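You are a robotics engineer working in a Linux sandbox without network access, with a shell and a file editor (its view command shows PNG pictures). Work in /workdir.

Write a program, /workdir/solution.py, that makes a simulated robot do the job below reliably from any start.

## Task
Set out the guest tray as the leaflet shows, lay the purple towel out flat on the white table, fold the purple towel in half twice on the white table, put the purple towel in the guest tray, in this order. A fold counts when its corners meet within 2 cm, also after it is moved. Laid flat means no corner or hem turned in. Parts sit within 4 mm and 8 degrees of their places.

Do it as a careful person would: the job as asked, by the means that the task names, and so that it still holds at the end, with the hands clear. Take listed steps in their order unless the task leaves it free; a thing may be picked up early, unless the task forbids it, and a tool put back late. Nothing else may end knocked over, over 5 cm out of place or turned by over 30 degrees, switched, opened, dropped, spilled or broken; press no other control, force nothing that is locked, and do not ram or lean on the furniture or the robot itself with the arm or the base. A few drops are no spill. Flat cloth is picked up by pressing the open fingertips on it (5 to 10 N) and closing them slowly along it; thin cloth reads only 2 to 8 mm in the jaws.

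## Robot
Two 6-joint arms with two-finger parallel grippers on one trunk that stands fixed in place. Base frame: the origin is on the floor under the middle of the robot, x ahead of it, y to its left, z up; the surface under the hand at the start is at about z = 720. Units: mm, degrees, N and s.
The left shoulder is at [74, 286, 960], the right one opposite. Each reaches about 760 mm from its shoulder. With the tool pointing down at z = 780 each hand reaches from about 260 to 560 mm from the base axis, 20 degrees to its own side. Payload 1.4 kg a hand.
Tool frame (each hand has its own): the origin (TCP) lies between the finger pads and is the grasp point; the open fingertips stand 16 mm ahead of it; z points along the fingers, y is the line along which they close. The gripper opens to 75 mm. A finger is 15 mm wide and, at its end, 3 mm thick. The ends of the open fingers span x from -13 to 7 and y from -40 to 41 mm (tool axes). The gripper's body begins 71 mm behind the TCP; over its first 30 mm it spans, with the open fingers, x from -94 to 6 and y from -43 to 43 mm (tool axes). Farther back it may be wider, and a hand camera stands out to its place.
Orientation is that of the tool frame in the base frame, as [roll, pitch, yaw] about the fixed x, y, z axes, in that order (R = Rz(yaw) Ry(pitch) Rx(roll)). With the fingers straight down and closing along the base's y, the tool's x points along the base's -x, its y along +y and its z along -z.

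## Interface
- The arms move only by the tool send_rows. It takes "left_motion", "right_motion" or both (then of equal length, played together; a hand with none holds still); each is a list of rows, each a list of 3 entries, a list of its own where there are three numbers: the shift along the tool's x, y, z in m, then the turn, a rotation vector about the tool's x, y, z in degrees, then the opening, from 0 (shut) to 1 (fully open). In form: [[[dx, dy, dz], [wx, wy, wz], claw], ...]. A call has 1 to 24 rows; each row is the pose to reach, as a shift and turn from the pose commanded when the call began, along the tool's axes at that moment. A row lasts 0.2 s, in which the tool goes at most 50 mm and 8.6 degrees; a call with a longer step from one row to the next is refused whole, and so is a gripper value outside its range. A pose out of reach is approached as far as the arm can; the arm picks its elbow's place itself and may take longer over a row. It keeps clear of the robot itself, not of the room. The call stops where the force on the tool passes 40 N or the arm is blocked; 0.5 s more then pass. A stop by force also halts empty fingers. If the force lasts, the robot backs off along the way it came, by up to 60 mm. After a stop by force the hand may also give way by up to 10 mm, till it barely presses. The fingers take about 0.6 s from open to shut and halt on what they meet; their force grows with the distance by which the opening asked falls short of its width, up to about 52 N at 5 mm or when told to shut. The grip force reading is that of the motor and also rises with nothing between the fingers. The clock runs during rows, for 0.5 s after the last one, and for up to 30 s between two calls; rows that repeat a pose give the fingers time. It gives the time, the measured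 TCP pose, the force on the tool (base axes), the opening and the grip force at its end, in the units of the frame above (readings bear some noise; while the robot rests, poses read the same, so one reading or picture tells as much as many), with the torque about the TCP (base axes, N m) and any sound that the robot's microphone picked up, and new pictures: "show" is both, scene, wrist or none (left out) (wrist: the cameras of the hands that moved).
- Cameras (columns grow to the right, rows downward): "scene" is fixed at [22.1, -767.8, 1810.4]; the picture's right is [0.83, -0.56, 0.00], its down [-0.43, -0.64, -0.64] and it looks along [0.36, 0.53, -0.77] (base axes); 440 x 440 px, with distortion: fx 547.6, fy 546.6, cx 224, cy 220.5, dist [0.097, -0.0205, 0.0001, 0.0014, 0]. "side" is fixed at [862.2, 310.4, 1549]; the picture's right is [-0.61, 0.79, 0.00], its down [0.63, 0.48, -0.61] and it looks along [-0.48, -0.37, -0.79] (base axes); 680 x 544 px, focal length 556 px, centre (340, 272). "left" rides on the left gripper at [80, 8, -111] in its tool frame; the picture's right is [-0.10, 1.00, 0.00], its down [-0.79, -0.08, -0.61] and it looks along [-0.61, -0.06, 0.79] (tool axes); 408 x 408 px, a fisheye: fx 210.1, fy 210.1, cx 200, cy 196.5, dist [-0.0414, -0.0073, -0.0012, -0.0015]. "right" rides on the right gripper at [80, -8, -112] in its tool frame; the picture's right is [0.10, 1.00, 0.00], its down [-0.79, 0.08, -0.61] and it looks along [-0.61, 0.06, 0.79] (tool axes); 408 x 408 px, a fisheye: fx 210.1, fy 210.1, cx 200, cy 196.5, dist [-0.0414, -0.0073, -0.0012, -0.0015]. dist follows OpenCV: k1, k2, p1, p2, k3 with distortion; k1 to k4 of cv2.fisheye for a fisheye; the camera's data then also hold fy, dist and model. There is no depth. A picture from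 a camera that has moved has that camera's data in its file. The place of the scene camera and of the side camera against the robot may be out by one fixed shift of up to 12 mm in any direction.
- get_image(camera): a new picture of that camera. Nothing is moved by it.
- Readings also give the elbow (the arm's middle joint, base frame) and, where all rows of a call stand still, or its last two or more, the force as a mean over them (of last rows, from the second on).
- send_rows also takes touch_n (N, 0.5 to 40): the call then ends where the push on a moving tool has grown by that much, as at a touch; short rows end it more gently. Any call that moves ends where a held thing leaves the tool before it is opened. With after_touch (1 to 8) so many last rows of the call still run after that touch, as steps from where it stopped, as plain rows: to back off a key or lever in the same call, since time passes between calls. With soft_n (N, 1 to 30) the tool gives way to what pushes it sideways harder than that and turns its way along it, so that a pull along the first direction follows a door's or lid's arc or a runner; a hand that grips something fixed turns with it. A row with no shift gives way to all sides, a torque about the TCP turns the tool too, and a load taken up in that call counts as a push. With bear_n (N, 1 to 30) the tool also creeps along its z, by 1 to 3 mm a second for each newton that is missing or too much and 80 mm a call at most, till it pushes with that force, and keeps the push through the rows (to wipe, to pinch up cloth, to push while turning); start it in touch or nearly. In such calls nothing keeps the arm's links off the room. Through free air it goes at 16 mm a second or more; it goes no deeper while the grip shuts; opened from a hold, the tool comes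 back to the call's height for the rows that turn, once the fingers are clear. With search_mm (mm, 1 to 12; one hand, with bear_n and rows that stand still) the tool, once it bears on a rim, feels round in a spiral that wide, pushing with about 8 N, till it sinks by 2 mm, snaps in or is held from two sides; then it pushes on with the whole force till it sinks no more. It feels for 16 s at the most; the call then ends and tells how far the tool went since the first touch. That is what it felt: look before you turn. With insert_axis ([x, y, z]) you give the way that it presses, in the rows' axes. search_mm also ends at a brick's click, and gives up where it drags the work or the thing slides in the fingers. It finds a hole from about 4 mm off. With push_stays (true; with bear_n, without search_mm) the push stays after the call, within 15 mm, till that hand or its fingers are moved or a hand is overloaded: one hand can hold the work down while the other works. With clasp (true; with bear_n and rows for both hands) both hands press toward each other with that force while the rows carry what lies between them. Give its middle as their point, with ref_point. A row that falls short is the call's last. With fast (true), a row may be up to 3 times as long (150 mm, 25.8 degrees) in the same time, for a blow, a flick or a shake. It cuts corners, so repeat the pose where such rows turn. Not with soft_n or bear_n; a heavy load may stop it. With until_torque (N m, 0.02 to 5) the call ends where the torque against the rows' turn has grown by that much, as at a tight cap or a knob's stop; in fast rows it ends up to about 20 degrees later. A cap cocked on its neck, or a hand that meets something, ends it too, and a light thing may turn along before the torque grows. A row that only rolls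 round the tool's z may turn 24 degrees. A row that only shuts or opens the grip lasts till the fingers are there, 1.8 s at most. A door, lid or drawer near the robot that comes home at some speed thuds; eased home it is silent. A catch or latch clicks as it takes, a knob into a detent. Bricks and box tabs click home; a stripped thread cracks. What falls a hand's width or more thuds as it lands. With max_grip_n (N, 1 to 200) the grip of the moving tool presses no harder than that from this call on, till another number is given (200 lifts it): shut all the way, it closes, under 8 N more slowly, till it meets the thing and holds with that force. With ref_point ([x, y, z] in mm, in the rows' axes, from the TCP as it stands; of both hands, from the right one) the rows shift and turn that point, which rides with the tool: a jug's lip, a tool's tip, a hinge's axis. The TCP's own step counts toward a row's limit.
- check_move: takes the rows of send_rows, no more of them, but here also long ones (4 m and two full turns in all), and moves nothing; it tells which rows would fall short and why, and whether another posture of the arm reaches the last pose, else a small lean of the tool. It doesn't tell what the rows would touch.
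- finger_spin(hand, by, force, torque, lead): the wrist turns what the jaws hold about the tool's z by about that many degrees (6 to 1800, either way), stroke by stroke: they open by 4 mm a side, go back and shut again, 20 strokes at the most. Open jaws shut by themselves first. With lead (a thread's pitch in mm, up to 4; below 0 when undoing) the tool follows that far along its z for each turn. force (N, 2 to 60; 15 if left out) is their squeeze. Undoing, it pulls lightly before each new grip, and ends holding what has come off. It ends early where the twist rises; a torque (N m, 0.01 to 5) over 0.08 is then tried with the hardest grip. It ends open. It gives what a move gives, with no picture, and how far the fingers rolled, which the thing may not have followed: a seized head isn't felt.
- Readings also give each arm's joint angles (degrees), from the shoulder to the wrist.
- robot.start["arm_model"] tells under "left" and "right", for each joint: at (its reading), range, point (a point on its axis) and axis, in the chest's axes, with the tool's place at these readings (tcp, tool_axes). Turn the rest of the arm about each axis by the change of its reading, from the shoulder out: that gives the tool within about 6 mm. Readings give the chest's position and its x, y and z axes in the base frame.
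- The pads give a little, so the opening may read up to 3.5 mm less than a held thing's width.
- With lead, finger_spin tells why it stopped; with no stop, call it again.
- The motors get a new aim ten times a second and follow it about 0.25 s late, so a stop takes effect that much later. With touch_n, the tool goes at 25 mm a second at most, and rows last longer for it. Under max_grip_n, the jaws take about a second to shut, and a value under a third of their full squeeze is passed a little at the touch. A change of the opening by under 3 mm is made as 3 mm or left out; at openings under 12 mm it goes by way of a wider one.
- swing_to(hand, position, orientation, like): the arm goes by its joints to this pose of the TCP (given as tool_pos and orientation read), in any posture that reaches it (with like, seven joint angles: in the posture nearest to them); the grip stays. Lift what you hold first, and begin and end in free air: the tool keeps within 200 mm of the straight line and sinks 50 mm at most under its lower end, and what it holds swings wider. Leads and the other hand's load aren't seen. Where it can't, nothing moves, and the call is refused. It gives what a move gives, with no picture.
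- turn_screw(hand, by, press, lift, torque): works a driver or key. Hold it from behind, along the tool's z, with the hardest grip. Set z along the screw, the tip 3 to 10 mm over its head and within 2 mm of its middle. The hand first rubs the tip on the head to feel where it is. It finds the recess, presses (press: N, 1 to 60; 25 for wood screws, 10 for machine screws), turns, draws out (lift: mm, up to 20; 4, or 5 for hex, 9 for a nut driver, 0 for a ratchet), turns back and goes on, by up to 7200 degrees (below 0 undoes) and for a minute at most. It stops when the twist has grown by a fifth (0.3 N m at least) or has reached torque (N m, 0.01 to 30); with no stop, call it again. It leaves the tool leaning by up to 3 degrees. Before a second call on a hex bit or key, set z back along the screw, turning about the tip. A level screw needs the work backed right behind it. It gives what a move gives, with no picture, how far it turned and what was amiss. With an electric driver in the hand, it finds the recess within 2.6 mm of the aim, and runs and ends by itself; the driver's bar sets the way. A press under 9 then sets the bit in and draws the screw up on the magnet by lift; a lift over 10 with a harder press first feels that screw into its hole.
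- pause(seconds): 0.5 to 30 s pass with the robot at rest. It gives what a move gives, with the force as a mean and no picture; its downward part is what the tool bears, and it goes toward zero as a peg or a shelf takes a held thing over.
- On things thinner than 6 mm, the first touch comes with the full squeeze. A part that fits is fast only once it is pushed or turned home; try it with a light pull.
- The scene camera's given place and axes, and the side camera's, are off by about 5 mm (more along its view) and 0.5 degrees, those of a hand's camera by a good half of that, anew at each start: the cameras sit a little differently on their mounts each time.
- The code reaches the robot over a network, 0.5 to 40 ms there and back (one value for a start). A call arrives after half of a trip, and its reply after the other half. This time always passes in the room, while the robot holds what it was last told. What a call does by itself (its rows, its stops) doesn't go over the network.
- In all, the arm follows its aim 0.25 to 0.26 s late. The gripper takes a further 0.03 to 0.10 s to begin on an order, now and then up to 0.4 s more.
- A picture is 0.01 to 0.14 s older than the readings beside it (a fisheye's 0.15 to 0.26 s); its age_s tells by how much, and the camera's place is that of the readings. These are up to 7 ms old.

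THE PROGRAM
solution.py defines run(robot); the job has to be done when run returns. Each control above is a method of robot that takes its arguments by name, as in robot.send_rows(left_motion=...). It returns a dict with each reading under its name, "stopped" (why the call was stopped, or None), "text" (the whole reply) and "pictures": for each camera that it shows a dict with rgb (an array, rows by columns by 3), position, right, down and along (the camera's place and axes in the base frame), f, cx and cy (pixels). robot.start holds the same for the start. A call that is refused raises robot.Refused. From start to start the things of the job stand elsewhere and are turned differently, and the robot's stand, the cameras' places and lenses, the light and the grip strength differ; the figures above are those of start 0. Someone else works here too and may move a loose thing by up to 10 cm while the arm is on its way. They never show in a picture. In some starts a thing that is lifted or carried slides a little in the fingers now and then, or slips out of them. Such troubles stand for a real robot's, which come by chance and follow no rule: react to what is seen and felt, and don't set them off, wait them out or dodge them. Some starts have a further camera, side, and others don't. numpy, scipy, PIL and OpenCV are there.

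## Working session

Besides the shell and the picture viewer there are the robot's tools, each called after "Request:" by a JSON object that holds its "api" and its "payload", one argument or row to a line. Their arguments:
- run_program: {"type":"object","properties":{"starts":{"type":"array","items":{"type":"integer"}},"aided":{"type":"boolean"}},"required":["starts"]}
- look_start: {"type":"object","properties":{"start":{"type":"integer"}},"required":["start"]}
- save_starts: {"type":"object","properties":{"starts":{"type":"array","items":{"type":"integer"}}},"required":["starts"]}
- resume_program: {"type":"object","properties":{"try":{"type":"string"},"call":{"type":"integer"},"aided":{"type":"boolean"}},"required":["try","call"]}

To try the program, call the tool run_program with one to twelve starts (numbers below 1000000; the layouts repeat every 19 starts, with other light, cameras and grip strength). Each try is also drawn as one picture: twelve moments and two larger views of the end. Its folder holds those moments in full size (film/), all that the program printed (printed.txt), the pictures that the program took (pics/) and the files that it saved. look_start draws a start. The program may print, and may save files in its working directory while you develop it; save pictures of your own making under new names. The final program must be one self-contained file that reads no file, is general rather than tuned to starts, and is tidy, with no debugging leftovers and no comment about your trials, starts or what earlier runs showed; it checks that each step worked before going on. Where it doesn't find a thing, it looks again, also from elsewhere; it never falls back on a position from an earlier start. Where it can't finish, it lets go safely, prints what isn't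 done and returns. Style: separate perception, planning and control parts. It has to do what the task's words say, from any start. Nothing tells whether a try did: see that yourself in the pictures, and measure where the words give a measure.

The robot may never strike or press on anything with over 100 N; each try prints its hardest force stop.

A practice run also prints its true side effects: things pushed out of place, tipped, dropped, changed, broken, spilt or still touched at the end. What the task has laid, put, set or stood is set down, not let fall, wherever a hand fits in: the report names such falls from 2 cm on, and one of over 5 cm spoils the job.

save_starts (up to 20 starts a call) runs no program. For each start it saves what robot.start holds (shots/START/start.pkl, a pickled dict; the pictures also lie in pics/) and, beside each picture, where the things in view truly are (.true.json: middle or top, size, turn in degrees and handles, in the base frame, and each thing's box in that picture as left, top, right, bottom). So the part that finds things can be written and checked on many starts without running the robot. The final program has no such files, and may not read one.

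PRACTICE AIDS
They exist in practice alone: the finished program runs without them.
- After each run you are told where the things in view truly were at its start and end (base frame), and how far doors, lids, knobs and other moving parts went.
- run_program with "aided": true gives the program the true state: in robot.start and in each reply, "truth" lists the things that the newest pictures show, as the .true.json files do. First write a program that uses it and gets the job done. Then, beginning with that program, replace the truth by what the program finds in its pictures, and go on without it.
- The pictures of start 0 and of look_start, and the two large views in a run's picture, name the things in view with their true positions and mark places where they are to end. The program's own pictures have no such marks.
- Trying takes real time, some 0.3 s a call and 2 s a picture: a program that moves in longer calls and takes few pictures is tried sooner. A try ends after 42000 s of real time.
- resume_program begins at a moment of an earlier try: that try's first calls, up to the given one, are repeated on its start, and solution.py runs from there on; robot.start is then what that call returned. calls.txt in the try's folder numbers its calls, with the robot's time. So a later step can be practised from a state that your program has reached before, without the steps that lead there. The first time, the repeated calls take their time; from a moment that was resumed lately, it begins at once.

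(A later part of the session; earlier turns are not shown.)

```bash
cd /workdir && cat src/l_parts.py
```

```text
# =============================================================================
# The job: setting out the tray
# =============================================================================

GRIP_FORCE = 20.0
FEATHER_PRESS = 0.5
SLIDE_MARGIN = 25.0
MOST_TROUBLES = 14
MOST_MOVES = 26
# Hand poses from which to look: x and y from the board's middle, z and yaw.
OVER_BOARD = ((10, -180, 955, 0), (0, -170, 945, -80), (20, -40, 945, 0), (90, -150, 940, -20), (0, -290, 955, -30),
              (10, 120, 945, 30), (-40, -60, 930, -70))
OVER_SEATS = ((20, -20, 935, 0), (20, -50, 925, -70), (70, -10, 925, 20)) + OVER_BOARD
# Shifts from the seen middle of a seat with which a part is tried in it.
SEAT_TRIES = [vec(0, 0, 0)] * 2 + [at_height(direction(137.5 * k) * (0.8 + 0.15 * k), 0) for k in range(9)]


class TrayWork:
    """The right hand sets the parts on their seats in the leaflet's order.

    `placed` are the parts that were seen to sit there, `load` is the one in the fingers, and `held` its pose there.
    `failed` are the hand's poses in grasps that did not work, `doubted` the parts that had to be set again.
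    """

    def __init__(self, body, scene):
        self.scene, self.arm = scene, body.right
        self.parts, self.placed, self.failed, self.doubted = leaflet_parts(), [], [], []
        self.load = self.held = None

    @property
    def loose(self):
        return [part for part in self.parts if part not in self.placed]

    def set_out(self):
        moves = 0
        for _ in range(MOST_TROUBLES):
            try:
                self.survey(OVER_BOARD if self.loose else OVER_SEATS)
                if not self.loose:
                    break
                while self.loose and moves < MOST_MOVES:
                    moves += 1
                    self.move_part(self.loose[0])
            except Trouble as trouble:
                print(f"Trying again: {trouble}.")
                trace("TROUBLE", trouble)  #dev
                self.let_go()
        if self.loose:
            raise Trouble("these aren't in their places: " + ", ".join(part.name for part in self.loose))

    # Looking

    def sight(self):
        sight = PartSight(self.scene.look(self.arm), self.scene, self.parts)
        for part in self.placed:
            part.pose = self.seat_of(part)
        return sight

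    def seat_of(self, part):
        return self.scene.tray @ Pose(part.seat)

    def on_seat(self, part, pose, aside, rise):
        """Whether a part at this pose is no more than so far beside its seat and above it."""
        off, middle = self.seat_of(part).inverse() @ pose, UP * part.shape.height / 2
        shift = off.outward(middle) - middle
        trace("  seat", part.name, shift * 10, round(tilt_of(off), 1), round(wrap(off.yaw, 180)))  #dev
        return norm(shift[:2]) < aside and shift[2] < rise and (part.shape.round or abs(wrap(off.yaw, 180)) < 1.5 * aside)

    def survey(self, viewpoints):
        """Finds the parts anew, from as many viewpoints as that takes. What bears a placed part is in its place too."""
        bases = [part.base for part in self.placed]
        missing, sights = sorted((part for part in self.parts if part not in bases), key=lambda part: part.hue is None), []
        for x, y, z, yaw in viewpoints:
            self.travel(in_reach(self.arm.model, self.scene.board.outward((x, y, z)), yaw), opening=0)
            sights.append(self.sight())
            for part in list(missing) if len(sights) > 1 else ():
                pose = locate(part, sights[-3:], 30.0 if part in self.placed else 12.0)
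                if pose is not None:
                    missing.remove(part)
                    part.pose = pose
                    if part in self.placed and not self.on_seat(part, pose, 9.0, 9.0):
                        self.placed.remove(part)
            if not missing or (len(sights) > 3 and all(part in self.placed for part in missing)):
                return
        raise Trouble("these aren't found: " + ", ".join(part.name for part in missing))

    def watch(self, wanted):
        """Keeps up with the loose parts; tells how far the wanted one is from where it was thought to be."""
        sight, before = self.sight(), wanted.pose
        for part in self.loose:
            seen = sight.near(part, part.pose)
            if not seen.sure and seen.in_sight > 60:
                trace("  lost", part.name, seen.agreeing, seen.in_sight)  #dev
                seen = next((found for found in sight.standing(part) if found.sure and sight.vacant(part, found.pose)), seen)
            if seen.sure:
                part.pose = seen.pose
            elif part is wanted:
                raise Trouble(f"the {part.name} isn't where it was")
        trace("  watch", wanted.name, (wanted.pose.p - before.p) * 10, part=wanted)  #dev
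        return norm(before.step_to(wanted.pose) * vec(1, 1, 1, 0.5, 0.5, 0.5))

    def see_load(self):
        """Sees how the fingers have their load; gives how far the arm's model has it from where the picture does."""
        seen = self.sight()
        found = seen.in_fingers(self.load, self.held)
        if found.sure:
            self.held = seen.view.hand.inverse() @ found.pose
        self.load.pose = seen.view.hand @ self.held
        bias = (self.arm.pose @ self.held).p - self.load.pose.p
        trace("  load", found.agreeing, found.in_sight, self.held.p * 10, "bias", bias * 10, part=self.load)  #dev
        return bias

    # Moving

    def heed(self, ended, goal):
        """Makes sure that a move has got to its goal, or as good as there."""
        if ended and "left the tool" in ended and self.load:
            name, self.load = self.load.name, None
            raise Trouble(f"the {name} has slipped out of the fingers")
        if ended and not ("out of reach" in ended and norm(self.arm.pose.p - goal.p) < 10):
            raise Trouble(f"a move of the right hand ended early ({ended})")

    def go(self, *waypoints, **options):
        self.heed(self.arm.move(*waypoints, **options), waypoints[-1])

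    def ease_to(self, goal, **options):
        self.heed(self.arm.ease_to(goal, **options), goal)

    def way_to(self, goal, opening=0.0):
        """Poses that lead there over all that is in the way."""
        points = hand_points(max(self.arm.width, opening))
        if self.load:
            points = np.vstack([points, self.held.outward(part_points(self.load.shape))])
        around = Surroundings(self.scene, [part for part in self.parts if part is not self.load])
        return around.way_over(self.arm.model, points, self.arm.pose, goal, SLIDE_MARGIN)

    def travel(self, goal, opening=None):
        self.go(*self.way_to(goal, opening or 0.0), opening=opening, stride=30, dwell=2)

    def reaches(self, hand):
        return self.arm.can_reach(*self.way_to(hand.shifted(UP * 60)), hand.shifted(vec(-5, 0, -3)))

    # Handling a part

    def around(self, part):
        return Surroundings(self.scene, others_of(part, self.parts))

    def plan(self, part, aside=False):
        """The grasp that takes the part to its seat, or else to a free spot where it can be taken better."""
        around, doubtful = self.around(part), []
        spots = around.free_spots(part) + around.lying_spots(part, self.arm.model.base)
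        for target in spots if aside else [self.seat_of(part)] + spots:
            for grasp in plan_grasps(part, target, self.arm.model, around, crosswise=target in spots)[:20]:
                hand = part.pose @ grasp.grip
                untried = all(norm(hand.step_to(other)) > 12 for other in self.failed)
                if untried and self.reaches(hand) and (tilt_of(part.pose) < 12 or self.reaches(grasp.target @ grasp.grip)):
                    trace("plan", part.name, "hand", round(swing_of(self.arm.model, hand)), round(lean_of(hand)), grasp.opening, "to", target.p, round(tilt_of(target)), len(doubtful))  #dev
                    return grasp
                doubtful.append(grasp)
        trace("plan doubtful", part.name, len(doubtful))  #dev
        return doubtful[len(self.failed) % min(len(doubtful), 3)] if doubtful else None

    def make_room(self, part):
        """Sets aside the nearest thing that keeps the fingers from this part."""
        points = part.pose.outward(part_points(part.shape))
        bases = [other.base for other in self.placed]
        gaps = {other: other.shape.distance(other.pose.inward(points)).min() - other.shape.height / 4
                for other in others_of(part, self.parts) if other not in bases}
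        for other in sorted(gaps, key=gaps.get):
            if gaps[other] < 40 and self.plan(other, aside=True):
                self.placed = [placed for placed in self.placed if placed is not other]
                return self.move_part(other, aside=True)
        raise Trouble(f"the fingers have no room at the {part.name}")

    def move_part(self, part, aside=False):
        grasp = self.approach(part, aside)
        if grasp is None:
            return self.make_room(part)
        self.take(part, grasp)
        self.failed.pop()
        self.go(self.arm.pose.shifted(UP * 25), stride=10)
        if norm(grasp.target.p - self.seat_of(part).p) > 5:
            self.set_aside(grasp.target)
        else:
            self.insert(part)
            self.check_seat(part)

    def approach(self, part, aside):
        """Brings the open fingers just over the part, wherever it is by then; None if they have no room there."""
        for _ in range(4):
            grasp = self.plan(part, aside)
            if grasp is None:
                return None
            self.failed.append(part.pose @ grasp.grip)
            top = part.pose.outward(part_points(part.shape))[:, 2].max()
            self.travel(at_level(part.pose @ grasp.grip, max(top + 45, 835)), opening=grasp.opening)
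            if self.watch(part) < 8:
                self.go(at_level(part.pose @ grasp.grip, top + FINGERTIP + 8), stride=20, dwell=2)
                if self.watch(part) < 6:
                    return grasp
            self.failed.pop()
        raise Trouble(f"the {part.name} doesn't stay in one place")

    def take(self, part, grasp):
        arm, goal = self.arm, part.pose @ grasp.grip
        arm.settle(at_level(goal, arm.pose.p[2]), tries=2)
        if arm.move(goal, touch_n=7.0) and arm.pose.p[2] > goal.p[2] + 4:
            raise Trouble(f"the fingers met something at the {part.name}")
        arm.settle(goal, tries=2)
        arm.jaws(0, max_grip_n=GRIP_FORCE)
        if not -3.5 < arm.width - grasp.width < 2.5:
            raise Trouble(f"the {part.name} isn't in the fingers")
        self.load, self.held = part, Pose(-goal.inward(arm.pose.p) * vec(1, 0, 1)) @ grasp.grip.inverse()
        trace("shut", arm.width, goal.inward(arm.pose.p) * 10, part=part)  #dev

    def over(self, target, height):
        """The hand's pose that has the load so high over the target, turned about its axis as it is now."""
        spin = (target.inverse() @ self.load.pose).yaw
        spin = spin if self.load.shape.round else 180.0 * round(spin / 180)
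        return (target @ on_floor((0, 0), spin) @ self.held.inverse()).shifted(UP * height)

    def bring(self, target, height):
        """Takes the load to so high over the target."""
        choices = [pose @ self.held.inverse() for _, pose in spins(self.load, target, self.held, self.arm.model, self.around(self.load))]
        choices = choices or [self.over(target, 0.0)]
        self.travel(next((hand for hand in choices if self.reaches(hand)), choices[0]).shifted(UP * height))
        self.see_load()

    def sink(self, target, height, **options):
        """Lowers the load toward this height over the target, with no more than a light push; gives the height reached."""
        goal = self.over(target, height)
        ended = self.arm.move(goal, dwell=2, press=FEATHER_PRESS, touch_n=14.0, **options)
        if ended and "as much as was asked" not in ended:
            self.heed(ended, goal)
        reached = (self.arm.pose @ self.held).p - target.p
        trace("down", reached[2], reached[:2] * 10, self.arm.force)  #dev
        return reached[2]

    def set_aside(self, spot):
        self.bring(spot, SLIDE_MARGIN)
        self.sink(spot, -6.0, stride=5)
        self.release()

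    def insert(self, part):
        """Lowers the part into its seat. Where it stays on the rim, it is lifted and tried again."""
        rim = part.depth
        self.bring(self.seat_of(part), rim + SLIDE_MARGIN)
        self.ease_to(self.over(self.seat_of(part), max(rim + 5, 15)), tries=1)
        for shift in SEAT_TRIES:
            shift = shift + self.see_load()
            seat = self.seat_of(part).shifted(shift + (part.shape is DISH) * unit(part.pose.p - self.arm.pose.p) * vec(0.7, 0, 0))
            self.ease_to(self.over(seat, rim + 3))
            self.arm.picture(), trace("hover", part=part)  #dev
            height = self.sink(seat, rim - 8, stride=4)
            if part.shape is DISH and height < rim - 0.5:
                if self.jiggle(seat) < 1.5:
                    return self.release()
            elif height < max(rim - 4, rim / 2):
                self.sink(seat, -3.0, stride=5)
                return self.release()
            self.go(self.over(seat, max(rim + 6, 15)), dwell=2, press=0)
        raise Trouble(f"the {part.name} doesn't go into its place")

    def jiggle(self, seat):
        """Slides the dish to and fro under a light push, so that a side that is still on the rim drops in."""
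        goal = self.over(seat, -3.0)
        across, back = seat.R[:, 1], seat.R[:, 0] * np.sign(seat.inward(goal.p)[0])
        strokes = [goal.shifted(shift) for shift in (4 * across, -4 * across, 0 * across, 4 * back, back) for _ in range(2)]
        self.go(*strokes, stride=3, dwell=1, press=2 * FEATHER_PRESS)
        reached = (self.arm.pose @ self.held).p - seat.p
        trace("jiggled", reached[2], reached[:2] * 10, self.arm.force)  #dev
        return reached[2]

    def release(self):
        arm, part = self.arm, self.load
        part.pose, self.load = arm.pose @ self.held, None
        arm.jaws(min(arm.width + 14.5, FULL_OPENING))
        trace("open", arm.width, part=part)  #dev
        self.go(arm.stand.shifted(UP * 48), stride=12, dwell=2, press=0)

    def check_seat(self, part):
        """A shallow seat, or a doubt, takes a second look from another side."""
        sights, leeway = [self.sight()], max(self.doubted.count(part) - 1, 0)

        def sits():
            level = part.shape is not DISH or tilt_of(seen.pose) < 2.3 + leeway
            return self.on_seat(part, seen.pose, 4.0 + leeway, part.depth / 2 - 1.0 + leeway) and level

        seen = fit_part(sights, part, part.pose, RESTING, (8, 5, 3, 2, 2))
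        if part.depth < 8 or not (seen.sure and sits()):
            yaw = 5.0 if abs(swing_of(self.arm.model, self.arm.pose)) > 40 else -80.0
            self.travel(in_reach(self.arm.model, (max(part.pose.p[0], 300), part.pose.p[1], 880), yaw))
            seen = fit_part(sights + [self.sight()], part, part.pose, RESTING, (8, 5, 3, 2, 2))
        trace("check", seen.agreeing, seen.in_sight, part=part)  #dev
        if seen.sure and not sits():
            part.pose = seen.pose
            self.doubted.append(part)
            raise Trouble(f"the {part.name} doesn't sit in its place")
        self.placed.append(part)

    def let_go(self):
        """Sets down what is still in the fingers, on the board if it can, and takes the hand up."""
        arm = self.arm
        if self.load and arm.width > self.load.shape.grip_width / 2:
            try:
                self.set_aside(self.around(self.load).free_spots(self.load)[0])
            except Trouble:
                if self.load:
                    arm.move(at_level(arm.pose, TABLE), touch_n=5.0)
        self.load = None
        arm.jaws(min(arm.width + 12, FULL_OPENING))
        arm.move(at_level(arm.pose, max(arm.pose.p[2], 860)), stride=15, press=0)
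```

```bash
cd /workdir && cat src/a_geometry.py src/b_shapes.py src/b_shapes_parts.py src/e_parts.py
```

```text
import math
from dataclasses import dataclass, replace

import cv2
import numpy as np
from scipy import ndimage, optimize
from scipy.spatial.transform import Rotation

# =============================================================================
# Geometry
# =============================================================================

UP = np.array([0.0, 0.0, 1.0])
FINGERS_DOWN = np.diag([-1.0, 1.0, -1.0])


def vec(*values):
    return np.array(values, float)


def norm(v):
    return float(np.linalg.norm(v))


def unit(v):
    return np.asarray(v, float) / max(norm(v), 1e-9)


def at_height(xy, z):
    return vec(xy[0], xy[1], z)


def heading(v):
    return math.degrees(math.atan2(v[1], v[0]))


def direction(degrees):
    return vec(math.cos(math.radians(degrees)), math.sin(math.radians(degrees)))


def wrap(degrees, period=360.0):
    return (degrees + period / 2) % period - period / 2


def turn(rotation_vector):
    """Rotation matrix of a rotation vector in degrees."""
    return cv2.Rodrigues(np.radians(np.asarray(rotation_vector, float)))[0]


def turn_vector(matrix):
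    return Rotation.from_matrix(matrix).as_rotvec(degrees=True)


def hand_axes(yaw=0.0, lean=0.0, towards=None):
    """Fingers down, turned by yaw, their tips then swung by lean to the heading `towards`."""
    way = direction(yaw if towards is None else towards)
    return turn(vec(way[1], -way[0], 0.0) * lean) @ turn([0, 0, yaw]) @ FINGERS_DOWN


class Pose:
    """A rigid frame: place p in mm and axes R as columns."""

    def __init__(self, p=(0.0, 0.0, 0.0), R=None):
        self.p = np.array(p, float)
        self.R = np.eye(3) if R is None else np.array(R, float)

    def __matmul__(self, other):
        return Pose(self.p + self.R @ other.p, self.R @ other.R)

    def inverse(self):
        return Pose(-self.R.T @ self.p, self.R.T)

    def outward(self, points):
        return np.asarray(points, float) @ self.R.T + self.p

    def inward(self, points):
        return (np.asarray(points, float) - self.p) @ self.R

    def shifted(self, shift):
        return Pose(self.p + shift, self.R)

    def nudged(self, step):
        """Shifted by step[:3] and turned about its own origin by step[3:], in outer axes."""
        return Pose(self.p + step[:3], turn(step[3:]) @ self.R)

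    def step_to(self, other):
        return np.r_[other.p - self.p, turn_vector(other.R @ self.R.T)]

    def blend(self, other, share):
        return self.nudged(self.step_to(other) * share)

    @property
    def yaw(self):
        return heading(self.R[:, 0])


# =============================================================================
# Known shapes (mm). The world frame is the base frame, levelled on the tray.
# =============================================================================

TABLE = 720.0
BOARD = 728.0
TRAY_FLOOR = 734.0
TRAY_TOP = 754.0

# In the tray's frame: its middle is the origin, and the towel bay is on the +y side.
TRAY_HALF = vec(134.0, 153.0)
TRAY_WALL = 6.0
DIVIDER_Y = -36.1
BOTTLE_RINGS = [vec(x, -61.5) for x in (96.0, 32.0, -32.0, -96.0)]
JAR_RING = vec(63.8, -114.1)
DISH_FRAME = vec(-63.8, -114.2)
DISH_FRAME_HALF = vec(42.0, 30.0)
BAY = vec(0.0, 57.0)
BAY_HALF = vec(128.0, 90.0)
BOARD_MIDDLE = vec(-10.3, -77.3)
BOARD_HALF = vec(165.0, 240.0)

# In the tool frame, with y counted from a finger's pad.
FULL_OPENING = 75.0
FINGERTIP = 16.0
FINGER_Z = vec(14.0, 6.0, -4.0, -16.0, -28.0, -40.0, -60.0)
FINGER_BACK_X = vec(-7.1, -14.5, -21.6, -29.1, -36.2, -45.0, -80.0)
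FINGER_OUTER_Y = vec(-0.3, 2.3, 4.0, 6.1, 11.1, 16.1, 24.5)
FINGER_FRONT_X = 9.5
FINGER_END = vec(5.85, 1.5, FINGERTIP)

TOWEL_LENGTH = 410.0
TOWEL_WIDTH = 270.0
STRIPE_PITCH = TOWEL_LENGTH / 6
STRIPE_WIDTH = 8.0
LAYER = 4.5
@dataclass(frozen=True)
class Solid:
    """A box with rounded upright edges, or a cylinder, in a frame in the middle of its foot."""

    half: tuple
    rounding: float
    height: float

    @property
    def round(self):
        return self.rounding == self.half[0]

    def contour(self, z, inset=0.0, step=10.0):
        """Points all round at this height, so far inside the outer face."""
        angles = np.radians(np.arange(step / 2, 360.0, step))
        ways = np.c_[np.cos(angles), np.sin(angles)]
        flat = ways * max(self.rounding - inset, 0) + np.sign(ways) * (np.array(self.half) - max(self.rounding, inset))
        return np.c_[flat, np.full(len(flat), z)]

    def distance(self, points):
        """How far these points are outside of it."""
        flat = np.abs(points[..., :2]) - (np.array(self.half) - self.rounding)
        aside = np.linalg.norm(np.maximum(flat, 0), axis=-1) + np.minimum(flat.max(axis=-1), 0) - self.rounding
        beyond = np.abs(points[..., 2] - self.height / 2) - self.height / 2
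        return np.hypot(np.maximum(aside, 0), np.maximum(beyond, 0)) + np.minimum(np.maximum(aside, beyond), 0)


@dataclass(frozen=True)
class Shape(Solid):
    """A kind of part: its convex pieces as (paint, (height, inset) of their contours), and how it is held."""

    pieces: tuple
    grip: tuple
    grip_width: float
    openings: tuple


BOTTLE = Shape((15.5, 15.5), 15.5, 85.0,
               (("colour", ((0, 0.5), (2, 0), (18.5, 0))), ("white", ((18.5, 0), (49, 0))),
                ("colour", ((49, 0), (59, 0), (66, 1.3), (70, 5))), ("white", ((70, 5), (85, 5)))),
               (0.0, 0.0, 46.0), 31.0, (60.0, 46.0, 38.0))
DISH = Shape((39.7, 27.5), 9.0, 16.0, (("white", ((15.9, 0.5), (16, 0.5))), ("white", ((0, 2.7), (2, 1.7), (15.9, 0.5)))),
             (37.5, 0.0, 22.0), 4.0, (26.0, 16.0))
SOAP = Shape((31.2, 18.6), 6.7, 23.0, (("colour", ((0, 4.5), (1.3, 1.3), (4.5, 0), (18.5, 0), (21.7, 1.3), (23, 4.5))),),
             (0.0, 0.0, 30.5), 62.0, (75.0, 69.0))
JAR = Shape((24.2, 24.2), 24.2, 56.5, (("pads", ((3, 5.2), (43, 5.2))), ("glass", ((0, 0), (56.5, 0)))),
            (0.0, 0.0, 43.0), 48.0, (72.0, 62.0))
LID = Shape((24.5, 24.5), 24.5, 18.0, (("colour", ((6, 0), (17, 0), (18, 1))),), (0.0, 0.0, 21.0), 49.0, (72.0, 62.0))


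@dataclass(eq=False)
class Part:
    """A part with its seat in the tray's frame, and its pose where it was last seen.

    `depth` is how far it sinks below the rim of its seat, `hue_range` how far its colour may be from `hue`,
    and its least saturation. `base` is the part that it is set on, if any.
    """

    name: str
    shape: Shape
    seat: np.ndarray
    depth: float
    hue: float = None
    hue_range: tuple = None
    base: "Part" = None
    pose: Pose = None


def others_of(part, parts):
    """All but this part, the one that it is set on, and the one that is set on it."""
    return [other for other in parts if part not in (other, other.base) and other is not part.base]


def leaflet_parts():
    """The parts in the order in which the leaflet has them set out."""
    rings = [at_height(ring, TRAY_FLOOR) for ring in BOTTLE_RINGS]
    dish = Part("soap dish", DISH, at_height(DISH_FRAME, TRAY_FLOOR), 5.0)
    jar = Part("jar", JAR, at_height(JAR_RING, TRAY_FLOOR), 12.0)
    return [Part("shampoo bottle", BOTTLE, rings[0], 14.0, 106, (20, 0.28)),
            Part("conditioner bottle", BOTTLE, rings[1], 14.0, 218, (24, 0.28)),
            Part("body wash bottle", BOTTLE, rings[2], 14.0, 20, (8, 0.42)),
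            Part("lotion bottle", BOTTLE, rings[3], 14.0, 343, (22, 0.2)),
            dish, Part("soap", SOAP, dish.seat + UP * 5, 11.0, 52, (8, 0.35), dish),
            jar, Part("lid", LID, jar.seat + UP * 49.5, 6.5, 35, (8, 0.22), jar)]




# =============================================================================
# Perception: the parts
# =============================================================================

STANDING = vec(12.0, 12.0, 0.05, 0.05, 0.05, 12.0)
RESTING = vec(8.0, 8.0, 4.0, 8.0, 8.0, 12.0)
IN_FINGERS = vec(4.0, 0.4, 3.0, 0.5, 3.0, 0.5)


def standing_solids(tray, parts):
    """(pose, solid) of the tray's walls and of those parts whose place is known."""
    x, y = TRAY_HALF - TRAY_WALL / 2
    walls = [((0, at), (TRAY_HALF[0], TRAY_WALL / 2)) for at in (-y, DIVIDER_Y, y)]
    walls += [((at, 0), (TRAY_WALL / 2, TRAY_HALF[1])) for at in (-x, x)]
    return ([(tray @ on_floor(middle, z=BOARD), Solid(half, 0.0, TRAY_TOP - BOARD)) for middle, half in walls]
            + [(part.pose, part.shape) for part in parts if part.pose is not None])


def tilt_of(pose):
    return math.degrees(math.acos(np.clip(pose.R[2, 2], -1, 1)))


def silhouette(shape, eye, spacing, sunk=0.0):
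    """Points on the outlines of a shape's pieces as they are seen from `eye`, their directions, and their paints.

    What is lower than `sunk` is hidden by the rim of a seat.
    """
    along = unit(UP * shape.height / 2 - eye)
    right = unit(np.cross(along, [0.3, 0.9, 0.1]))
    axes = np.array([right, np.cross(along, right), along]).T

    def flat(points):
        local = (points - eye) @ axes
        return local[:, :2] / np.maximum(local[:, 2:], 5.0)

    outline, in_front = [], []
    for paint, contours in sorted(shape.pieces, key=lambda piece: abs(np.mean(piece[1], axis=0)[0] - eye[2])):
        corners = np.vstack([shape.contour(max(z, sunk), inset) for z, inset in contours])
        corners = corners[cv2.convexHull(flat(corners).astype(np.float32), returnPoints=False)[:, 0]]
        sides = np.roll(corners, -1, axis=0) - corners
        hull = flat(corners)
        hull_sides = np.roll(hull, -1, axis=0) - hull
        lengths = np.linalg.norm(hull_sides, axis=1) + 1e-12
        marks = np.arange(0.0, lengths.sum(), spacing)
        index = np.searchsorted(np.cumsum(lengths), marks, side="right")
        points = corners[index] + sides[index] * (1 - (np.cumsum(lengths)[index] - marks) / lengths[index])[:, None]
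        shown = np.ones(len(points), bool)
        for normals, offsets in in_front if paint != "glass" else ():
            shown &= (flat(points) @ normals.T - offsets).max(axis=1) > spacing / 2
        normals = np.c_[hull_sides[:, 1], -hull_sides[:, 0]] / lengths[:, None]
        if paint != "glass":
            in_front.append((normals, np.sum(normals * hull, axis=1)))
        outline += [(point, unit(side), paint) for point, side in zip(points[shown], sides[index][shown])]
    return [np.array(column) for column in zip(*outline)]


@dataclass
class Sighting:
    """A part's pose in a picture, with the number of outline points that bear it out and of those in sight."""

    pose: Pose
    agreeing: int
    in_sight: int
    usual_share: float

    @property
    def merit(self):
        return self.agreeing - self.usual_share * self.in_sight

    @property
    def sure(self):
        return self.agreeing > 22 and self.merit > 0


def fit_part(sights, part, pose, spread, reaches, frame=None):
    """The pose near the given one that the pictures show; `spread` is how far it may be off, in that frame."""
    frame = frame or Pose(pose.outward(UP * part.shape.height / 2))
    local = frame.inverse() @ pose

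    def pose_at(values):
        return frame @ Pose().nudged(values) @ local

    def edges_at(values):
        traces, normals, in_sight, rates = zip(*[sight.edges(part, pose_at, values) for sight in sights])
        cuts = np.cumsum([len(own) for own in normals])[:-1]
        return (lambda v: np.vstack([pixels_at(v) for pixels_at in traces]), np.vstack(normals), np.concatenate(in_sight),
                lambda spots: np.vstack([rate(own) for rate, own in zip(rates, np.split(spots, cuts))]))

    fit = fit_edges(edges_at, spread, reaches)
    return Sighting(pose_at(fit.values), fit.agreeing, fit.in_sight, {JAR: 0.27, BOTTLE: 0.38}.get(part.shape, 0.5))


class PartSight:
    """Finds parts in one picture, by laying their outlines on the edges of their paints."""

    def __init__(self, view, scene, parts):
        self.view, self.scene, self.parts = view, scene, parts
        self.pale = ((view.saturation < np.interp(view.value, (70, 130), (0.09, 0.17))) & (view.value > 62)).astype(np.float32)
        whiteness = view.rgb.min(axis=2)
        milkiness = 0.4 * cv2.GaussianBlur(whiteness, (0, 0), 0.8) - 250 * view.saturation
        anything = np.ones_like(self.pale)
        self.paints = {"white": (whiteness, self.pale, 1 - self.pale), "pads": (milkiness, self.pale, anything),
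                       "glass": (milkiness, (view.saturation > 0.07).astype(np.float32), anything)}

    def paint(self, paint, part):
        """How much of a paint each pixel has, which pixels are of it, and which may be next to it."""
        name = part.name if paint == "colour" else paint
        if name not in self.paints:
            mask = self.view.coloured(part.hue, *part.hue_range)
            self.paints[name] = self.view.rgb @ np.cos(np.radians(part.hue - vec(0, 120, 240))).astype(np.float32), mask, 1 - mask
        return self.paints[name]

    def blocked(self, points, part):
        """Which of these points lie behind another part or a wall of the tray."""
        ways = self.view.camera.p - points
        rays = points[:, None] + ways[:, None] / np.linalg.norm(ways, axis=1)[:, None, None] * np.arange(3.0, 130, 7)[:, None]
        solids = standing_solids(self.scene.tray, [other for other in self.parts if other is not part])
        return np.any([solid.distance(pose.inward(rays)).min(axis=1) < 1.0 for pose, solid in solids], axis=0)

    def edges(self, part, pose_at, values):
        """The part's outline at pose_at(values), as fit_edges wants it."""
        view, now = self.view, pose_at(values)
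        off_seat = self.scene.tray.inward(now.p) - part.seat
        sunk = part.depth - max(off_seat[2], 0) - 1 if norm(off_seat[:2]) < 8 and part.base is None else 0.0
        points, ways, painted = silhouette(part.shape, now.inward(view.camera.p), 2.0 / view.focal[0], sunk)
        pixels = view.project(now.outward(points))
        normals = outward_normals(pixels, view.project(now.outward(points + 0.3 * ways)))
        in_sight = view.shows(pixels) & view.shows(pixels + 2 * normals) & ~self.blocked(now.outward(points), part)

        def rate(spots):
            rating = np.zeros(spots.shape[:2])
            for paint in set(painted):
                amount, mask, beside = self.paint(paint, part)
                own = painted == paint
                at, out = spots[own], normals[own, None]
                inside, outside = sample(amount, at - 2.2 * out), sample(amount, at + 2.2 * out)
                apart = (sample(beside, at + 2.2 * out) > 0.5) | (outside < 0.72 * inside)
                step = sample(amount, at - 0.9 * out) - sample(amount, at + 0.9 * out)
                rating[own] = (step - 5) * (sample(mask, at - 2.2 * out) > 0.5) * apart
            return rating

        return lambda v: view.project(pose_at(v).outward(points)), normals, in_sight, rate

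    def fit(self, part, pose, spread, reaches, frame=None):
        return fit_part([self], part, pose, spread, reaches, frame)

    def candidates(self, part, z, count):
        """Places at this height where the picture shows a spot of the part's paint and size."""
        view, cell = self.view, 3.0
        flat = np.stack(np.meshgrid(np.arange(-240.0, 215, cell), np.arange(-350.0, 260, cell), indexing="ij"), axis=-1)
        grid = self.scene.board.outward(np.dstack([flat, np.full(flat.shape[:2], z)]))
        pixels = view.project(grid)
        evidence = sample(self.pale if part.hue is None else self.paint("colour", part)[1], pixels) * view.shows(pixels)
        if part.hue is None:
            evidence *= np.all(np.abs(self.scene.board.inward(view.on_plane(pixels, BOARD))[..., :2]) < BOARD_HALF - 4, axis=-1)
        elif part.shape is LID:
            evidence *= np.any(np.abs(self.scene.tray.inward(view.on_plane(pixels, TRAY_TOP - 8))[..., :2]) > TRAY_HALF + 8, axis=-1)
        blur = min(part.shape.half) / cell * 0.55
        spots = cv2.GaussianBlur(evidence, (0, 0), blur) - 0.5 * cv2.GaussianBlur(evidence, (0, 0), 2.5 * blur)
        peaks = np.argwhere((spots == ndimage.maximum_filter(spots, 9)) & (spots > 0.12))
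        return [grid[i, j] for i, j in sorted(peaks, key=lambda peak: -spots[tuple(peak)])[:count]]

    def floor_at(self, place):
        in_tray = np.all(np.abs(self.scene.tray.inward(place)[:2]) < TRAY_HALF)
        return TRAY_FLOOR if in_tray else BOARD if np.all(np.abs(self.scene.board.inward(place)[:2]) < BOARD_HALF) else TABLE

    def standing(self, part):
        """Sightings of a part that stands upright anywhere, the best first."""
        shape = part.shape
        yaws = (0.0,) if shape.round else np.arange(0.0, 180.0, 22.5)
        sightings = [self.fit(part, on_floor(place, yaw, self.floor_at(place)), STANDING, (10, 7, 5, 3, 2))
                     for place in self.candidates(part, BOARD + 0.7 * shape.height, 4) for yaw in yaws]
        return sorted(sightings, key=lambda sighting: -sighting.merit)

    def toppled(self, part):
        """Sightings of a part that lies or leans anywhere, the best first."""
        shape = part.shape
        tilts = (0.0, 15.0) if shape.height < 50 else (30.0, 60.0, 88.0)
        sightings = []
        for place in self.candidates(part, TRAY_TOP, 2):
            for axes in [turn([0, 0, yaw]) @ turn([0, tilt, 0]) for tilt in tilts for yaw in range(0, 360, 30)]:
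                middle = place + unit(self.view.camera.p - place) * 25 * max(axes[2, 2] - 0.3, 0) * (shape.height > 50)
                sightings.append(self.fit(part, Pose(middle - axes[:, 2] * 0.65 * shape.height, axes), 2 * RESTING, (12, 8, 5)))
        sightings = sorted(sightings, key=lambda sighting: -sighting.merit)[:8]
        sightings = [self.fit(part, sighting.pose, 2 * RESTING, (7, 5, 3, 2, 2)) for sighting in sightings]
        return sorted(sightings, key=lambda sighting: -sighting.merit)

    def freedom(self, pose):
        on_level = tilt_of(pose) < 1 and abs(pose.p[2] - self.floor_at(pose.p)) < 1
        return STANDING if on_level else RESTING

    def near(self, part, pose):
        """The part at this pose, or near there."""
        return self.fit(part, pose, self.freedom(pose), (8, 5, 3, 2, 2))

    def vacant(self, part, pose):
        """Whether no other part is known to be there."""
        middle = pose.outward(UP * part.shape.height / 2)
        return all(other.shape.distance(other.pose.inward(middle)) > 6 for other in others_of(part, self.parts) if other.pose)

    def as_before(self, part):
        return [] if part.pose is None else [self.near(part, part.pose)]

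    def in_fingers(self, part, held):
        """The part as the fingers have it, given how they had it before; it may have slid."""
        hand = self.view.hand
        slides = [vec(0, 0, 0), UP * -7, UP * -14, UP * -22]
        sightings = [self.fit(part, (hand @ held).shifted(slide), IN_FINGERS, (7, 5, 3, 2, 2), hand) for slide in slides]
        return max(sightings, key=lambda sighting: sighting.merit * (1.1 if sighting is sightings[0] else 1))


def locate(part, sights, least_if_moved):
    """The pose of a part that several pictures together bear out best; None if they bear out none."""
    most, best = 12.0, None
    for search in (PartSight.as_before, PartSight.standing, PartSight.toppled):
        for found in [found for sight in sights for found in search(sight, part)[:2] if found.sure and sight.vacant(part, found.pose)]:
            seen = fit_part(sights, part, found.pose, sights[0].freedom(found.pose), (5, 3, 2, 2))
            if seen.merit > most:
                most, best = seen.merit, seen.pose
        trace("  locate", part.name, search.__name__, round(most), best and best.p)  #dev
        if best is not None and (most > 24 or part.shape is not BOTTLE):
            break
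        most = max(most, least_if_moved)
    return best
```

```bash
cd /workdir && cat src/j_control.py src/k_scene.py exp/dev.py
```

```text
# =============================================================================
# Control: moving the true hands through the world
# =============================================================================

MOST_ROWS = 24
JOINT_STEP = vec(7.5, 7.5, 7.5, 7.5, 7.5, 10.0)


class Trouble(Exception):
    """A step did not work."""


def in_steps(starts, waypoints, stride, swing, least=1):
    """Poses for one row each, taking several hands together in straight lines through their waypoints."""
    rows = []
    for goals in waypoints:
        steps = [start.step_to(goal) for start, goal in zip(starts, goals)]
        count = max(least, *[math.ceil(max(norm(step[:3]) / stride, norm(step[3:]) / swing)) for step in steps])
        rows += [[start.blend(goal, (k + 1) / count) for start, goal in zip(starts, goals)] for k in range(count)]
        starts = goals
    return rows


@dataclass
class Aim:
    """What an arm is told: the pose as its motors read it, the opening, and how hard the fingertips press down.

    `wish` is the true pose that this is meant to bring about, `slack` the side of its friction that each joint
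    is on, and `spare` what else its aim needs to be ahead of it.
    """

    pose: Pose
    opening: float
    press: float = 0.0
    wish: Pose = None
    slack: np.ndarray = 0.0
    spare: np.ndarray = 0.0
    rows: int = 1


class Body:
    """The robot's controls, with its latest readings."""

    def __init__(self, robot):
        self.robot = robot
        self.left, self.right = Arm(self, "left"), Arm(self, "right")
        self.take(robot.start)

    def take(self, readings):
        self.readings = readings
        for arm in (self.left, self.right):
            arm.joints = arm.model.joints_of(readings, arm.side)
            arm.width = float(readings[arm.side + "_gripper_width"])
            arm.force = np.array(readings[arm.side + "_force"], float)

    def send(self, aims, **options):
        """Sends {arm: [aim for each row]}; gives why the call ended early, or None."""
        motions = {arm.side + "_motion": arm.rows_for(own) for arm, own in aims.items()}
        self.take(self.robot.send_rows(**motions, **options))
        ended = self.readings["stopped"] or next((key for key in self.readings if "out of reach" in key), None)
        for arm, own in aims.items():
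            arm.aim = own[-1]
            if ended:
                arm.aim = Aim(read_pose(self.readings, arm.side), own[-1].opening)
        return ended

    def move(self, goals, stride=35.0, swing=7.0, rows=1, dwell=0, opening=None, press=None, **options):
        """Takes {arm: [waypoints]} together in straight lines, in at least so many rows, while the opening and
        the press change evenly to the given ones. Gives why that ended early, or None."""
        arms = list(goals)
        count = max(len(own) for own in goals.values())
        waypoints = [[own[min(k, len(own) - 1)] for own in goals.values()] for k in range(count)]
        starts = [arm.stand for arm in arms]
        path = in_steps(starts, waypoints, stride, swing)
        if len(path) < rows:
            path = [[start.blend(goal, (k + 1) / rows) for start, goal in zip(starts, waypoints[-1])] for k in range(rows)]
        ramp = np.r_[np.arange(1, len(path) + 1) / len(path), np.ones(dwell)]
        path += [path[-1]] * dwell
        wishes = {}
        for k, arm in enumerate(arms):
            openings = arm.aim.opening + (0 if opening is None else opening - arm.aim.opening) * ramp
            presses = arm.aim.press + (0 if press is None else press - arm.aim.press) * ramp
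            wishes[arm] = list(zip([poses[k] for poses in path], openings, presses))
        done, ended = 0, None
        while done < len(path) and not ended:
            aims = {arm: [arm.aim] for arm in arms}
            for together in zip(*[arm.aims_for(wishes[arm][done:done + MOST_ROWS]) for arm in arms]):
                parts = in_steps([own[-1].pose for own in aims.values()], [[aim.pose for aim in together]], 48.0, 8.4,
                                 min(max(aim.rows for aim in together), 8))
                if len(aims[arms[0]]) + len(parts) > MOST_ROWS + 1:
                    break
                for k, (own, aim) in enumerate(zip(aims.values(), together)):
                    own += [replace(aim, pose=poses[k]) for poses in parts]
                done += 1
            ended = self.send({arm: own[1:] for arm, own in aims.items()}, **options)
        return ended

    def settle(self, goals, tolerance=1.0, tries=3, **options):
        """Takes out what the soft joints leave of the way to {arm: pose}."""
        for _ in range(tries):
            off = {arm: [goal] for arm, goal in goals.items() if norm((arm.pose.p - goal.p) * vec(1, 1, 0.5)) > tolerance}
            if off:
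                self.move(off, dwell=1, **options)

    def shift(self, arms, shift, **options):
        return self.move({arm: [arm.stand.shifted(shift)] for arm in arms}, **options)

    def jaws(self, arms, opening, **options):
        """Takes the fingers there with the hands at rest."""
        return self.send({arm: [replace(arm.aim, opening=opening)] for arm in arms}, **options)

    def pause(self, seconds):
        self.take(self.robot.pause(seconds=seconds))


class Arm:
    """One arm, spoken to in poses of its true hand in the world."""

    def __init__(self, body, side):
        start = body.robot.start
        self.body, self.side = body, side
        self.model = ArmModel(start, side)
        self.given_mount = read_pose(start, side).inverse() @ camera_pose(start["pictures"][side])
        self.mount = self.given_mount
        self.mount_errors, self.whites = [], []
        self.joints = self.width = self.force = None
        self.aim = Aim(read_pose(start, side), FULL_OPENING)

    @property
    def pose(self):
        return self.model.true_chain(self.joints)[0]

    @property
    def tip(self):
        return self.pose.outward(UP * FINGERTIP)

    @property
    def stand(self):
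        """Where the next move starts. Pressed fingertips stick, so their place tells little about the aim."""
        return self.aim.wish if self.aim.press else self.pose

    def aims_for(self, wishes):
        """Aims that take the true hand from where it is through these (pose, opening, press).

        Each joint keeps the lead that its aim has over it in free air. The lead is changed by what
        friction takes where the joint turns back, and by what the joint gives under the press.
        """
        model, joints, slack, spare = self.model, self.joints, self.aim.slack, self.aim.spare
        if self.aim.press:
            joints = self._joints_for(self.aim.wish, joints)
        else:
            told = model.solve(self.aim.pose, joints, model.chain)
            spare = 0.0 if told is None else told - joints - model.lead(joints, slack, 0.0)
        aims = []
        for pose, opening, press in wishes:
            before, joints = joints, self._joints_for(pose, joints)
            slack = np.clip(slack + (joints - before) / 0.15, -1, 1)
            told = model.chain(joints + spare + model.lead(joints, slack, press))[0]
            rows = int(np.max(np.abs(joints - before) / JOINT_STEP) + 0.9) or 1
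            aims.append(Aim(told, opening, press, pose, slack, spare, rows))
        return aims

    def _joints_for(self, pose, near):
        """Where the arm is too short for the pose, the hand leans outward till it gets there."""
        outward = direction(heading(pose.p - self.model.base))
        for lean in range(0, 50, 2):
            joints = self.model.solve(Pose(pose.p, turn(vec(outward[1], -outward[0], 0) * lean) @ pose.R), near)
            if joints is not None and self.model.to_stops(joints)[2:4].min() > 1.0:
                return joints
        raise Trouble(f"the {self.side} hand can't reach {np.round(pose.p)}")

    def move(self, *waypoints, **options):
        return self.body.move({self: waypoints}, **options)

    def shift(self, shift, **options):
        return self.move(self.stand.shifted(shift), **options)

    def settle(self, goal, **options):
        self.body.settle({self: goal}, **options)

    def jaws(self, opening, **options):
        return self.body.jaws([self], opening, **options)

    def ease_to(self, goal, tries=4):
        """Comes to a pose finely: each joint arrives the way that it will go on turning when the hand sinks."""
        for _ in range(tries):
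            joints = self._joints_for(goal, self.joints)
            higher = self._joints_for(goal.shifted(UP * 3), joints)
            run_up = self.model.true_chain(higher + np.where(higher - joints > 0.01, 0.4, -0.4))[0]
            ended = self.move(run_up, run_up, goal, stride=12, dwell=2)
            trace("  ease", goal.step_to(self.pose) * 10)  #dev
            if norm(self.pose.p - goal.p) > 10:
                ended = ended or "something is in its way"
            if ended or norm((self.pose.p - goal.p)[:2]) < 0.6:
                break
        return ended

    def can_reach(self, *waypoints):
        """Whether the robot would let the hand go through these poses to the last one."""
        aims = self.aims_for([(pose, self.aim.opening, 0.0) for pose in waypoints[-MOST_ROWS:]])
        reply = self.body.robot.check_move(**{self.side + "_motion": self.rows_for(aims)})
        "short" in reply["text"] and trace("  reach", reply["text"][26:150])  #dev
        return not any("would fall short" in key for key in reply)

    def rows_for(self, aims):
        steps = [self.aim.pose.inverse() @ aim.pose for aim in aims]
        return [[(step.p / 1000).tolist(), turn_vector(step.R).tolist(), float(np.clip(aim.opening / FULL_OPENING, 0, 1))]
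                for step, aim in zip(steps, aims)]

    def learn_touch(self, z):
        """The fingertips stand on something of this height."""
        before = self.pose
        self.model.learn_height(self.joints, vec(-6 * np.sign(before.R[2, 0]), 0, FINGERTIP), z)
        self.aim.wish = self.pose @ before.inverse() @ self.stand

    def picture(self):
        picture = self.body.robot.get_image(camera=self.side)["pictures"][self.side]
        return View(picture, self.pose @ self.mount, self.mount, self.width, self.whites)

    def learn_mount(self, view):
        errors = measure_mount(view, self.given_mount)
        if errors is not None:
            self.mount_errors.append(errors)
            self.mount = view.mount = self.given_mount.nudged(np.median(self.mount_errors, axis=0))


# =============================================================================
# The job: finding the tray, and teaching each arm where it truly is
# =============================================================================

# Places from the tray's middle, heights, yaws and leans; the last two of each hand are spares.
TEACHING_STATIONS = {
    "left": ((-20, 150, 890, -70, 10), (70, 130, 860, -20, 15), (20, 110, 900, 50, 0), (0, 170, 930, -40, 15), (0, 150, 900, 10, 0)),
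    "right": ((0, -120, 930, 0, 10), (0, -60, 880, -60, 0), (20, 0, 880, 30, 20), (-30, 130, 880, 80, 25), (0, 0, 940, 0, 0), (0, -80, 900, 45, 10)),
}


class Scene:
    """Where the tray and its board are. Every picture that shows the tray refines the model of its arm."""

    def __init__(self, body):
        self.body = body
        self.tray = self.board = None

    def look(self, arm):
        view = arm.picture()
        fit = fit_tray(view, self.tray, vec(3, 3, 3, 0.6, 0.6, 0.6), (5, 3, 2, 2))
        if fit.share < 0.4 and fit.agreeing < 150 and self._find_moved_tray(view):
            return view
        if fit.agreeing > 45 and fit.share > 0.4:
            view.camera = view.camera.nudged(fit.values)
            arm.model.learn(arm.joints, arm.mount, view.camera, fit.information)
        return view

    def _find_moved_tray(self, view):
        rough = search_tray(view, self.tray.yaw + np.arange(-30.0, 31.0, 5.0))
        if rough is None:
            return False
        fit = fit_tray(view, rough, vec(15, 15, 1, 0.2, 0.2, 4), (10, 7, 5, 3, 2, 2))
        if fit.agreeing < 150 or fit.share < 0.6:
            return False
        tray = view.camera @ view.camera.nudged(fit.values).inverse() @ rough
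        self.tray = on_floor(tray.outward(UP * TRAY_TOP), tray.yaw)
        return True

    def sight_tray(self, arm):
        """Teaches an arm that may still be far off; tells whether its picture showed the tray."""
        view = arm.picture()
        arm.learn_mount(view)
        tray = self.tray or search_tray(view)
        if tray is None:
            return False
        for start in (view.camera, match_tray_area(view, tray)):
            view.camera = start
            for reaches in ((12, 9, 7, 5, 3, 2), (4, 3, 2, 2)):
                fit = fit_tray(view, tray, vec(60, 60, 60, 10, 10, 10), reaches)
                view.camera = view.camera.nudged(fit.values)
            if fit.agreeing > 130 and fit.share > 0.55:
                if self.tray is None:
                    self.tray, self.board = tray, tray @ on_floor(BOARD_MIDDLE)
                arm.model.learn(arm.joints, arm.mount, view.camera, fit.information)
                return True
        return False

    def find_tray(self):
        left, right = self.body.left, self.body.right
        if self.sight_tray(left) or self.sight_tray(right):
            return
        for y in (-200.0, -350.0, -80.0):
            right.move(Pose((380, y, 980), hand_axes()), dwell=2)
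            if self.sight_tray(right):
                return
        raise Trouble("the tray isn't found")

    def teach(self, arm):
        """Shows the tray to the hand's camera in several postures."""
        stations, seen = TEACHING_STATIONS[arm.side], 0
        for x, y, z, yaw, lean in stations:
            pose = in_reach(arm.model, self.tray.p + vec(x, y, z), yaw, lean)
            if arm.model.room(pose) > 2:
                arm.move(pose, dwell=2)
                seen += self.sight_tray(arm)
            if seen == len(stations) - 2:
                break
        if seen < 2:
            raise Trouble(f"the {arm.side} hand's camera doesn't show the tray clearly")

    def get_ready(self):
        left = self.body.left
        self.find_tray()
        self.teach(left)
        left.move(in_reach(left.model, (330, max(self.tray.p[1] + 450, 250), 930), 0.0, 10.0))
        self.teach(self.body.right)
# ---------------------------------------------------------------- development harness
import os, pickle, builtins, traceback
np.set_printoptions(precision=1, suppress=True, linewidth=220)
START = int(os.getcwd().split('start')[-1].split('_')[0]) if 'start' in os.getcwd() else 0
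VARIANT = START // 19
_out = open('out.txt', 'w') if 'runs' in os.getcwd() else None
def say(*a): builtins.print(*a, file=_out, flush=True)
def wall():
    open('.t', 'w').write('x'); return os.stat('.t').st_mtime
class Recorder:
    def __init__(s, robot):
        s.robot = robot; s.start = robot.start; s.Refused = robot.Refused; s.truth = {}; s.n = 0; s.t0 = wall(); s.f = open('log.pkl', 'wb'); s.clock = 0
        s.keep('start', {}, robot.start)
    def keep(s, name, kw, res):
        for t in res.get('truth', []): s.truth[t['name']] = t
        s.clock = res.get('clock', s.clock)
        pickle.dump((name, kw, res), s.f); s.f.flush(); return res
    def __getattr__(s, name):
        def call(**kw):
            s.n += 1
            res = s.keep(name, kw, getattr(s.robot, name)(**kw))
            odd = [f'{k}:{str(v)[:70]}' for k, v in res.items() if ('short' in k or 'sound' in k or 'reach' in k) and v]
            if res.get('stopped') or odd: say(f'   #{s.n} t={s.clock}', (res.get('stopped') or '')[:90], odd or '')
            return res
        return call
    def mark(s, *a): say(f'#{s.n} t={s.clock:.0f} w={wall() - s.t0:.0f}', *a)
    def state(s, body, scene):
        pickle.dump(dict(n=s.n, tray=(scene.tray.p, scene.tray.R), board=(scene.board.p, scene.board.R), truth=s.truth, start={k: v for k, v in s.start.items()},
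                         **{a.side: (a.aim.pose.p, a.aim.pose.R, a.aim.opening, a.aim.press, a.aim.slack, a.model.errors, a.model.sightings, a.mount.p, a.mount.R) for a in (body.left, body.right)}), open(f'state{s.n}.pkl', 'wb'))
    def towel(s, tag='', cam=None):
        if cam: s.get_image(camera=cam)
        t = s.truth['purple towel']; C = np.array(t['own_corners'])
        s.mark('TOWEL', tag, C.astype(int).tolist(), 'sides', np.linalg.norm(C - np.roll(C, -1, 0), axis=1).astype(int), 'top', t['top_z'], 'open', t['lies_open']); return C
REC = []
def fmt(a):
    if isinstance(a, (tuple, list)) and any(isinstance(b, np.ndarray) for b in a): return ' '.join(fmt(b) for b in a) + ' |'
    return str(np.round(a).astype(int).tolist()).replace(' ', '') if isinstance(a, np.ndarray) else str(a).replace(', ', ',')
NAMES={'shampoo bottle':'small shampoo bottle','conditioner bottle':'small conditioner bottle','body wash bottle':'small body wash bottle','lotion bottle':'small lotion bottle','soap dish':'china soap dish','soap':'guest soap','jar':'cotton pad jar','lid':'wooden jar lid'}
def trace(*a, truth=False, part=None):
    t = REC[0].truth.get('purple towel') if truth else None; more = ['TRUE', fmt(np.array(t['own_corners'])), t['lies_open']] if t else []
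    if part is not None and NAMES[part.name] in REC[0].truth:
        q = REC[0].truth[NAMES[part.name]]; T = REC[0].truth['bamboo guest tray']['centre']; c = at_height(q['centre'], q['foot_top_z'][0])
        more = ['| err', fmt(part.pose.outward(UP * part.shape.height / 2) - q['centre']), 'seat', fmt(c - at_height(T, 0) - part.seat), 'tilt', q['tilt']]
    REC[0].mark(*[fmt(round(b, 1) if isinstance(b, float) else b) for b in a], *more)
def keep_tags(rec, scene):
    tags = {}; look = scene.look
    def tagged(arm):
        v = look(arm); import sys; f = sys._getframe(2); w = f.f_locals.get('self'); p = f.f_locals.get('wanted') or f.f_locals.get('part') or getattr(w, 'load', None)
        if arm.side == 'right':
            tags[rec.n] = (f.f_code.co_name, p and p.name, v.camera.p, v.camera.R, v.mount.p, v.mount.R, v.opening, arm.pose.p, arm.pose.R, scene.tray.p, dict(rec.truth)); pickle.dump(tags, open('tags.pkl', 'wb'))
        return v
    scene.look = tagged
def begin(robot, teach=('left', 'right')):
    rec = Recorder(robot); REC[:] = [rec]; body = Body(rec); scene = Scene(body); L, R = body.left, body.right
    if rec.truth:
        t = rec.truth['bamboo guest tray']['centre']; scene.tray = on_floor(t); scene.board = scene.tray @ on_floor(BOARD_MIDDLE)
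    rec.fake = getattr(type(robot), 'fake', False)
    if rec.fake: scene.sight_tray = lambda arm: True; scene.look = lambda arm: arm.picture()
    scene.get_ready()
    rec.mark('taught')
    return rec, body, scene, L, R
def resumed(robot, path):
    S = pickle.load(open(path, 'rb')); now = robot.start; rec = Recorder(robot); REC[:] = [rec]; rec.start = S['start']; rec.truth = {**S['truth'], **rec.truth}; rec.fake = False
    body = Body(rec); scene = Scene(body); scene.tray = Pose(*S['tray']); scene.board = Pose(*S['board'])
    for a in (body.left, body.right):
        v = S[a.side]; a.aim = Aim(Pose(v[0], v[1]), v[2], slack=v[4]); a.model.errors, a.model.sightings, a.mount = v[5], v[6], Pose(v[7], v[8])
    body.pause(0.5)
    return rec, body, scene, body.left, body.right
def run(robot):
    try: experiment(robot)
    except Exception: say('CRASH', *[l.split(', ', 1)[-1][:150] for l in traceback.format_exc().split('\n')[1:] if l.startswith('  File') or not l.startswith(' ')][-6:]); builtins.print('failed, see out.txt')
```

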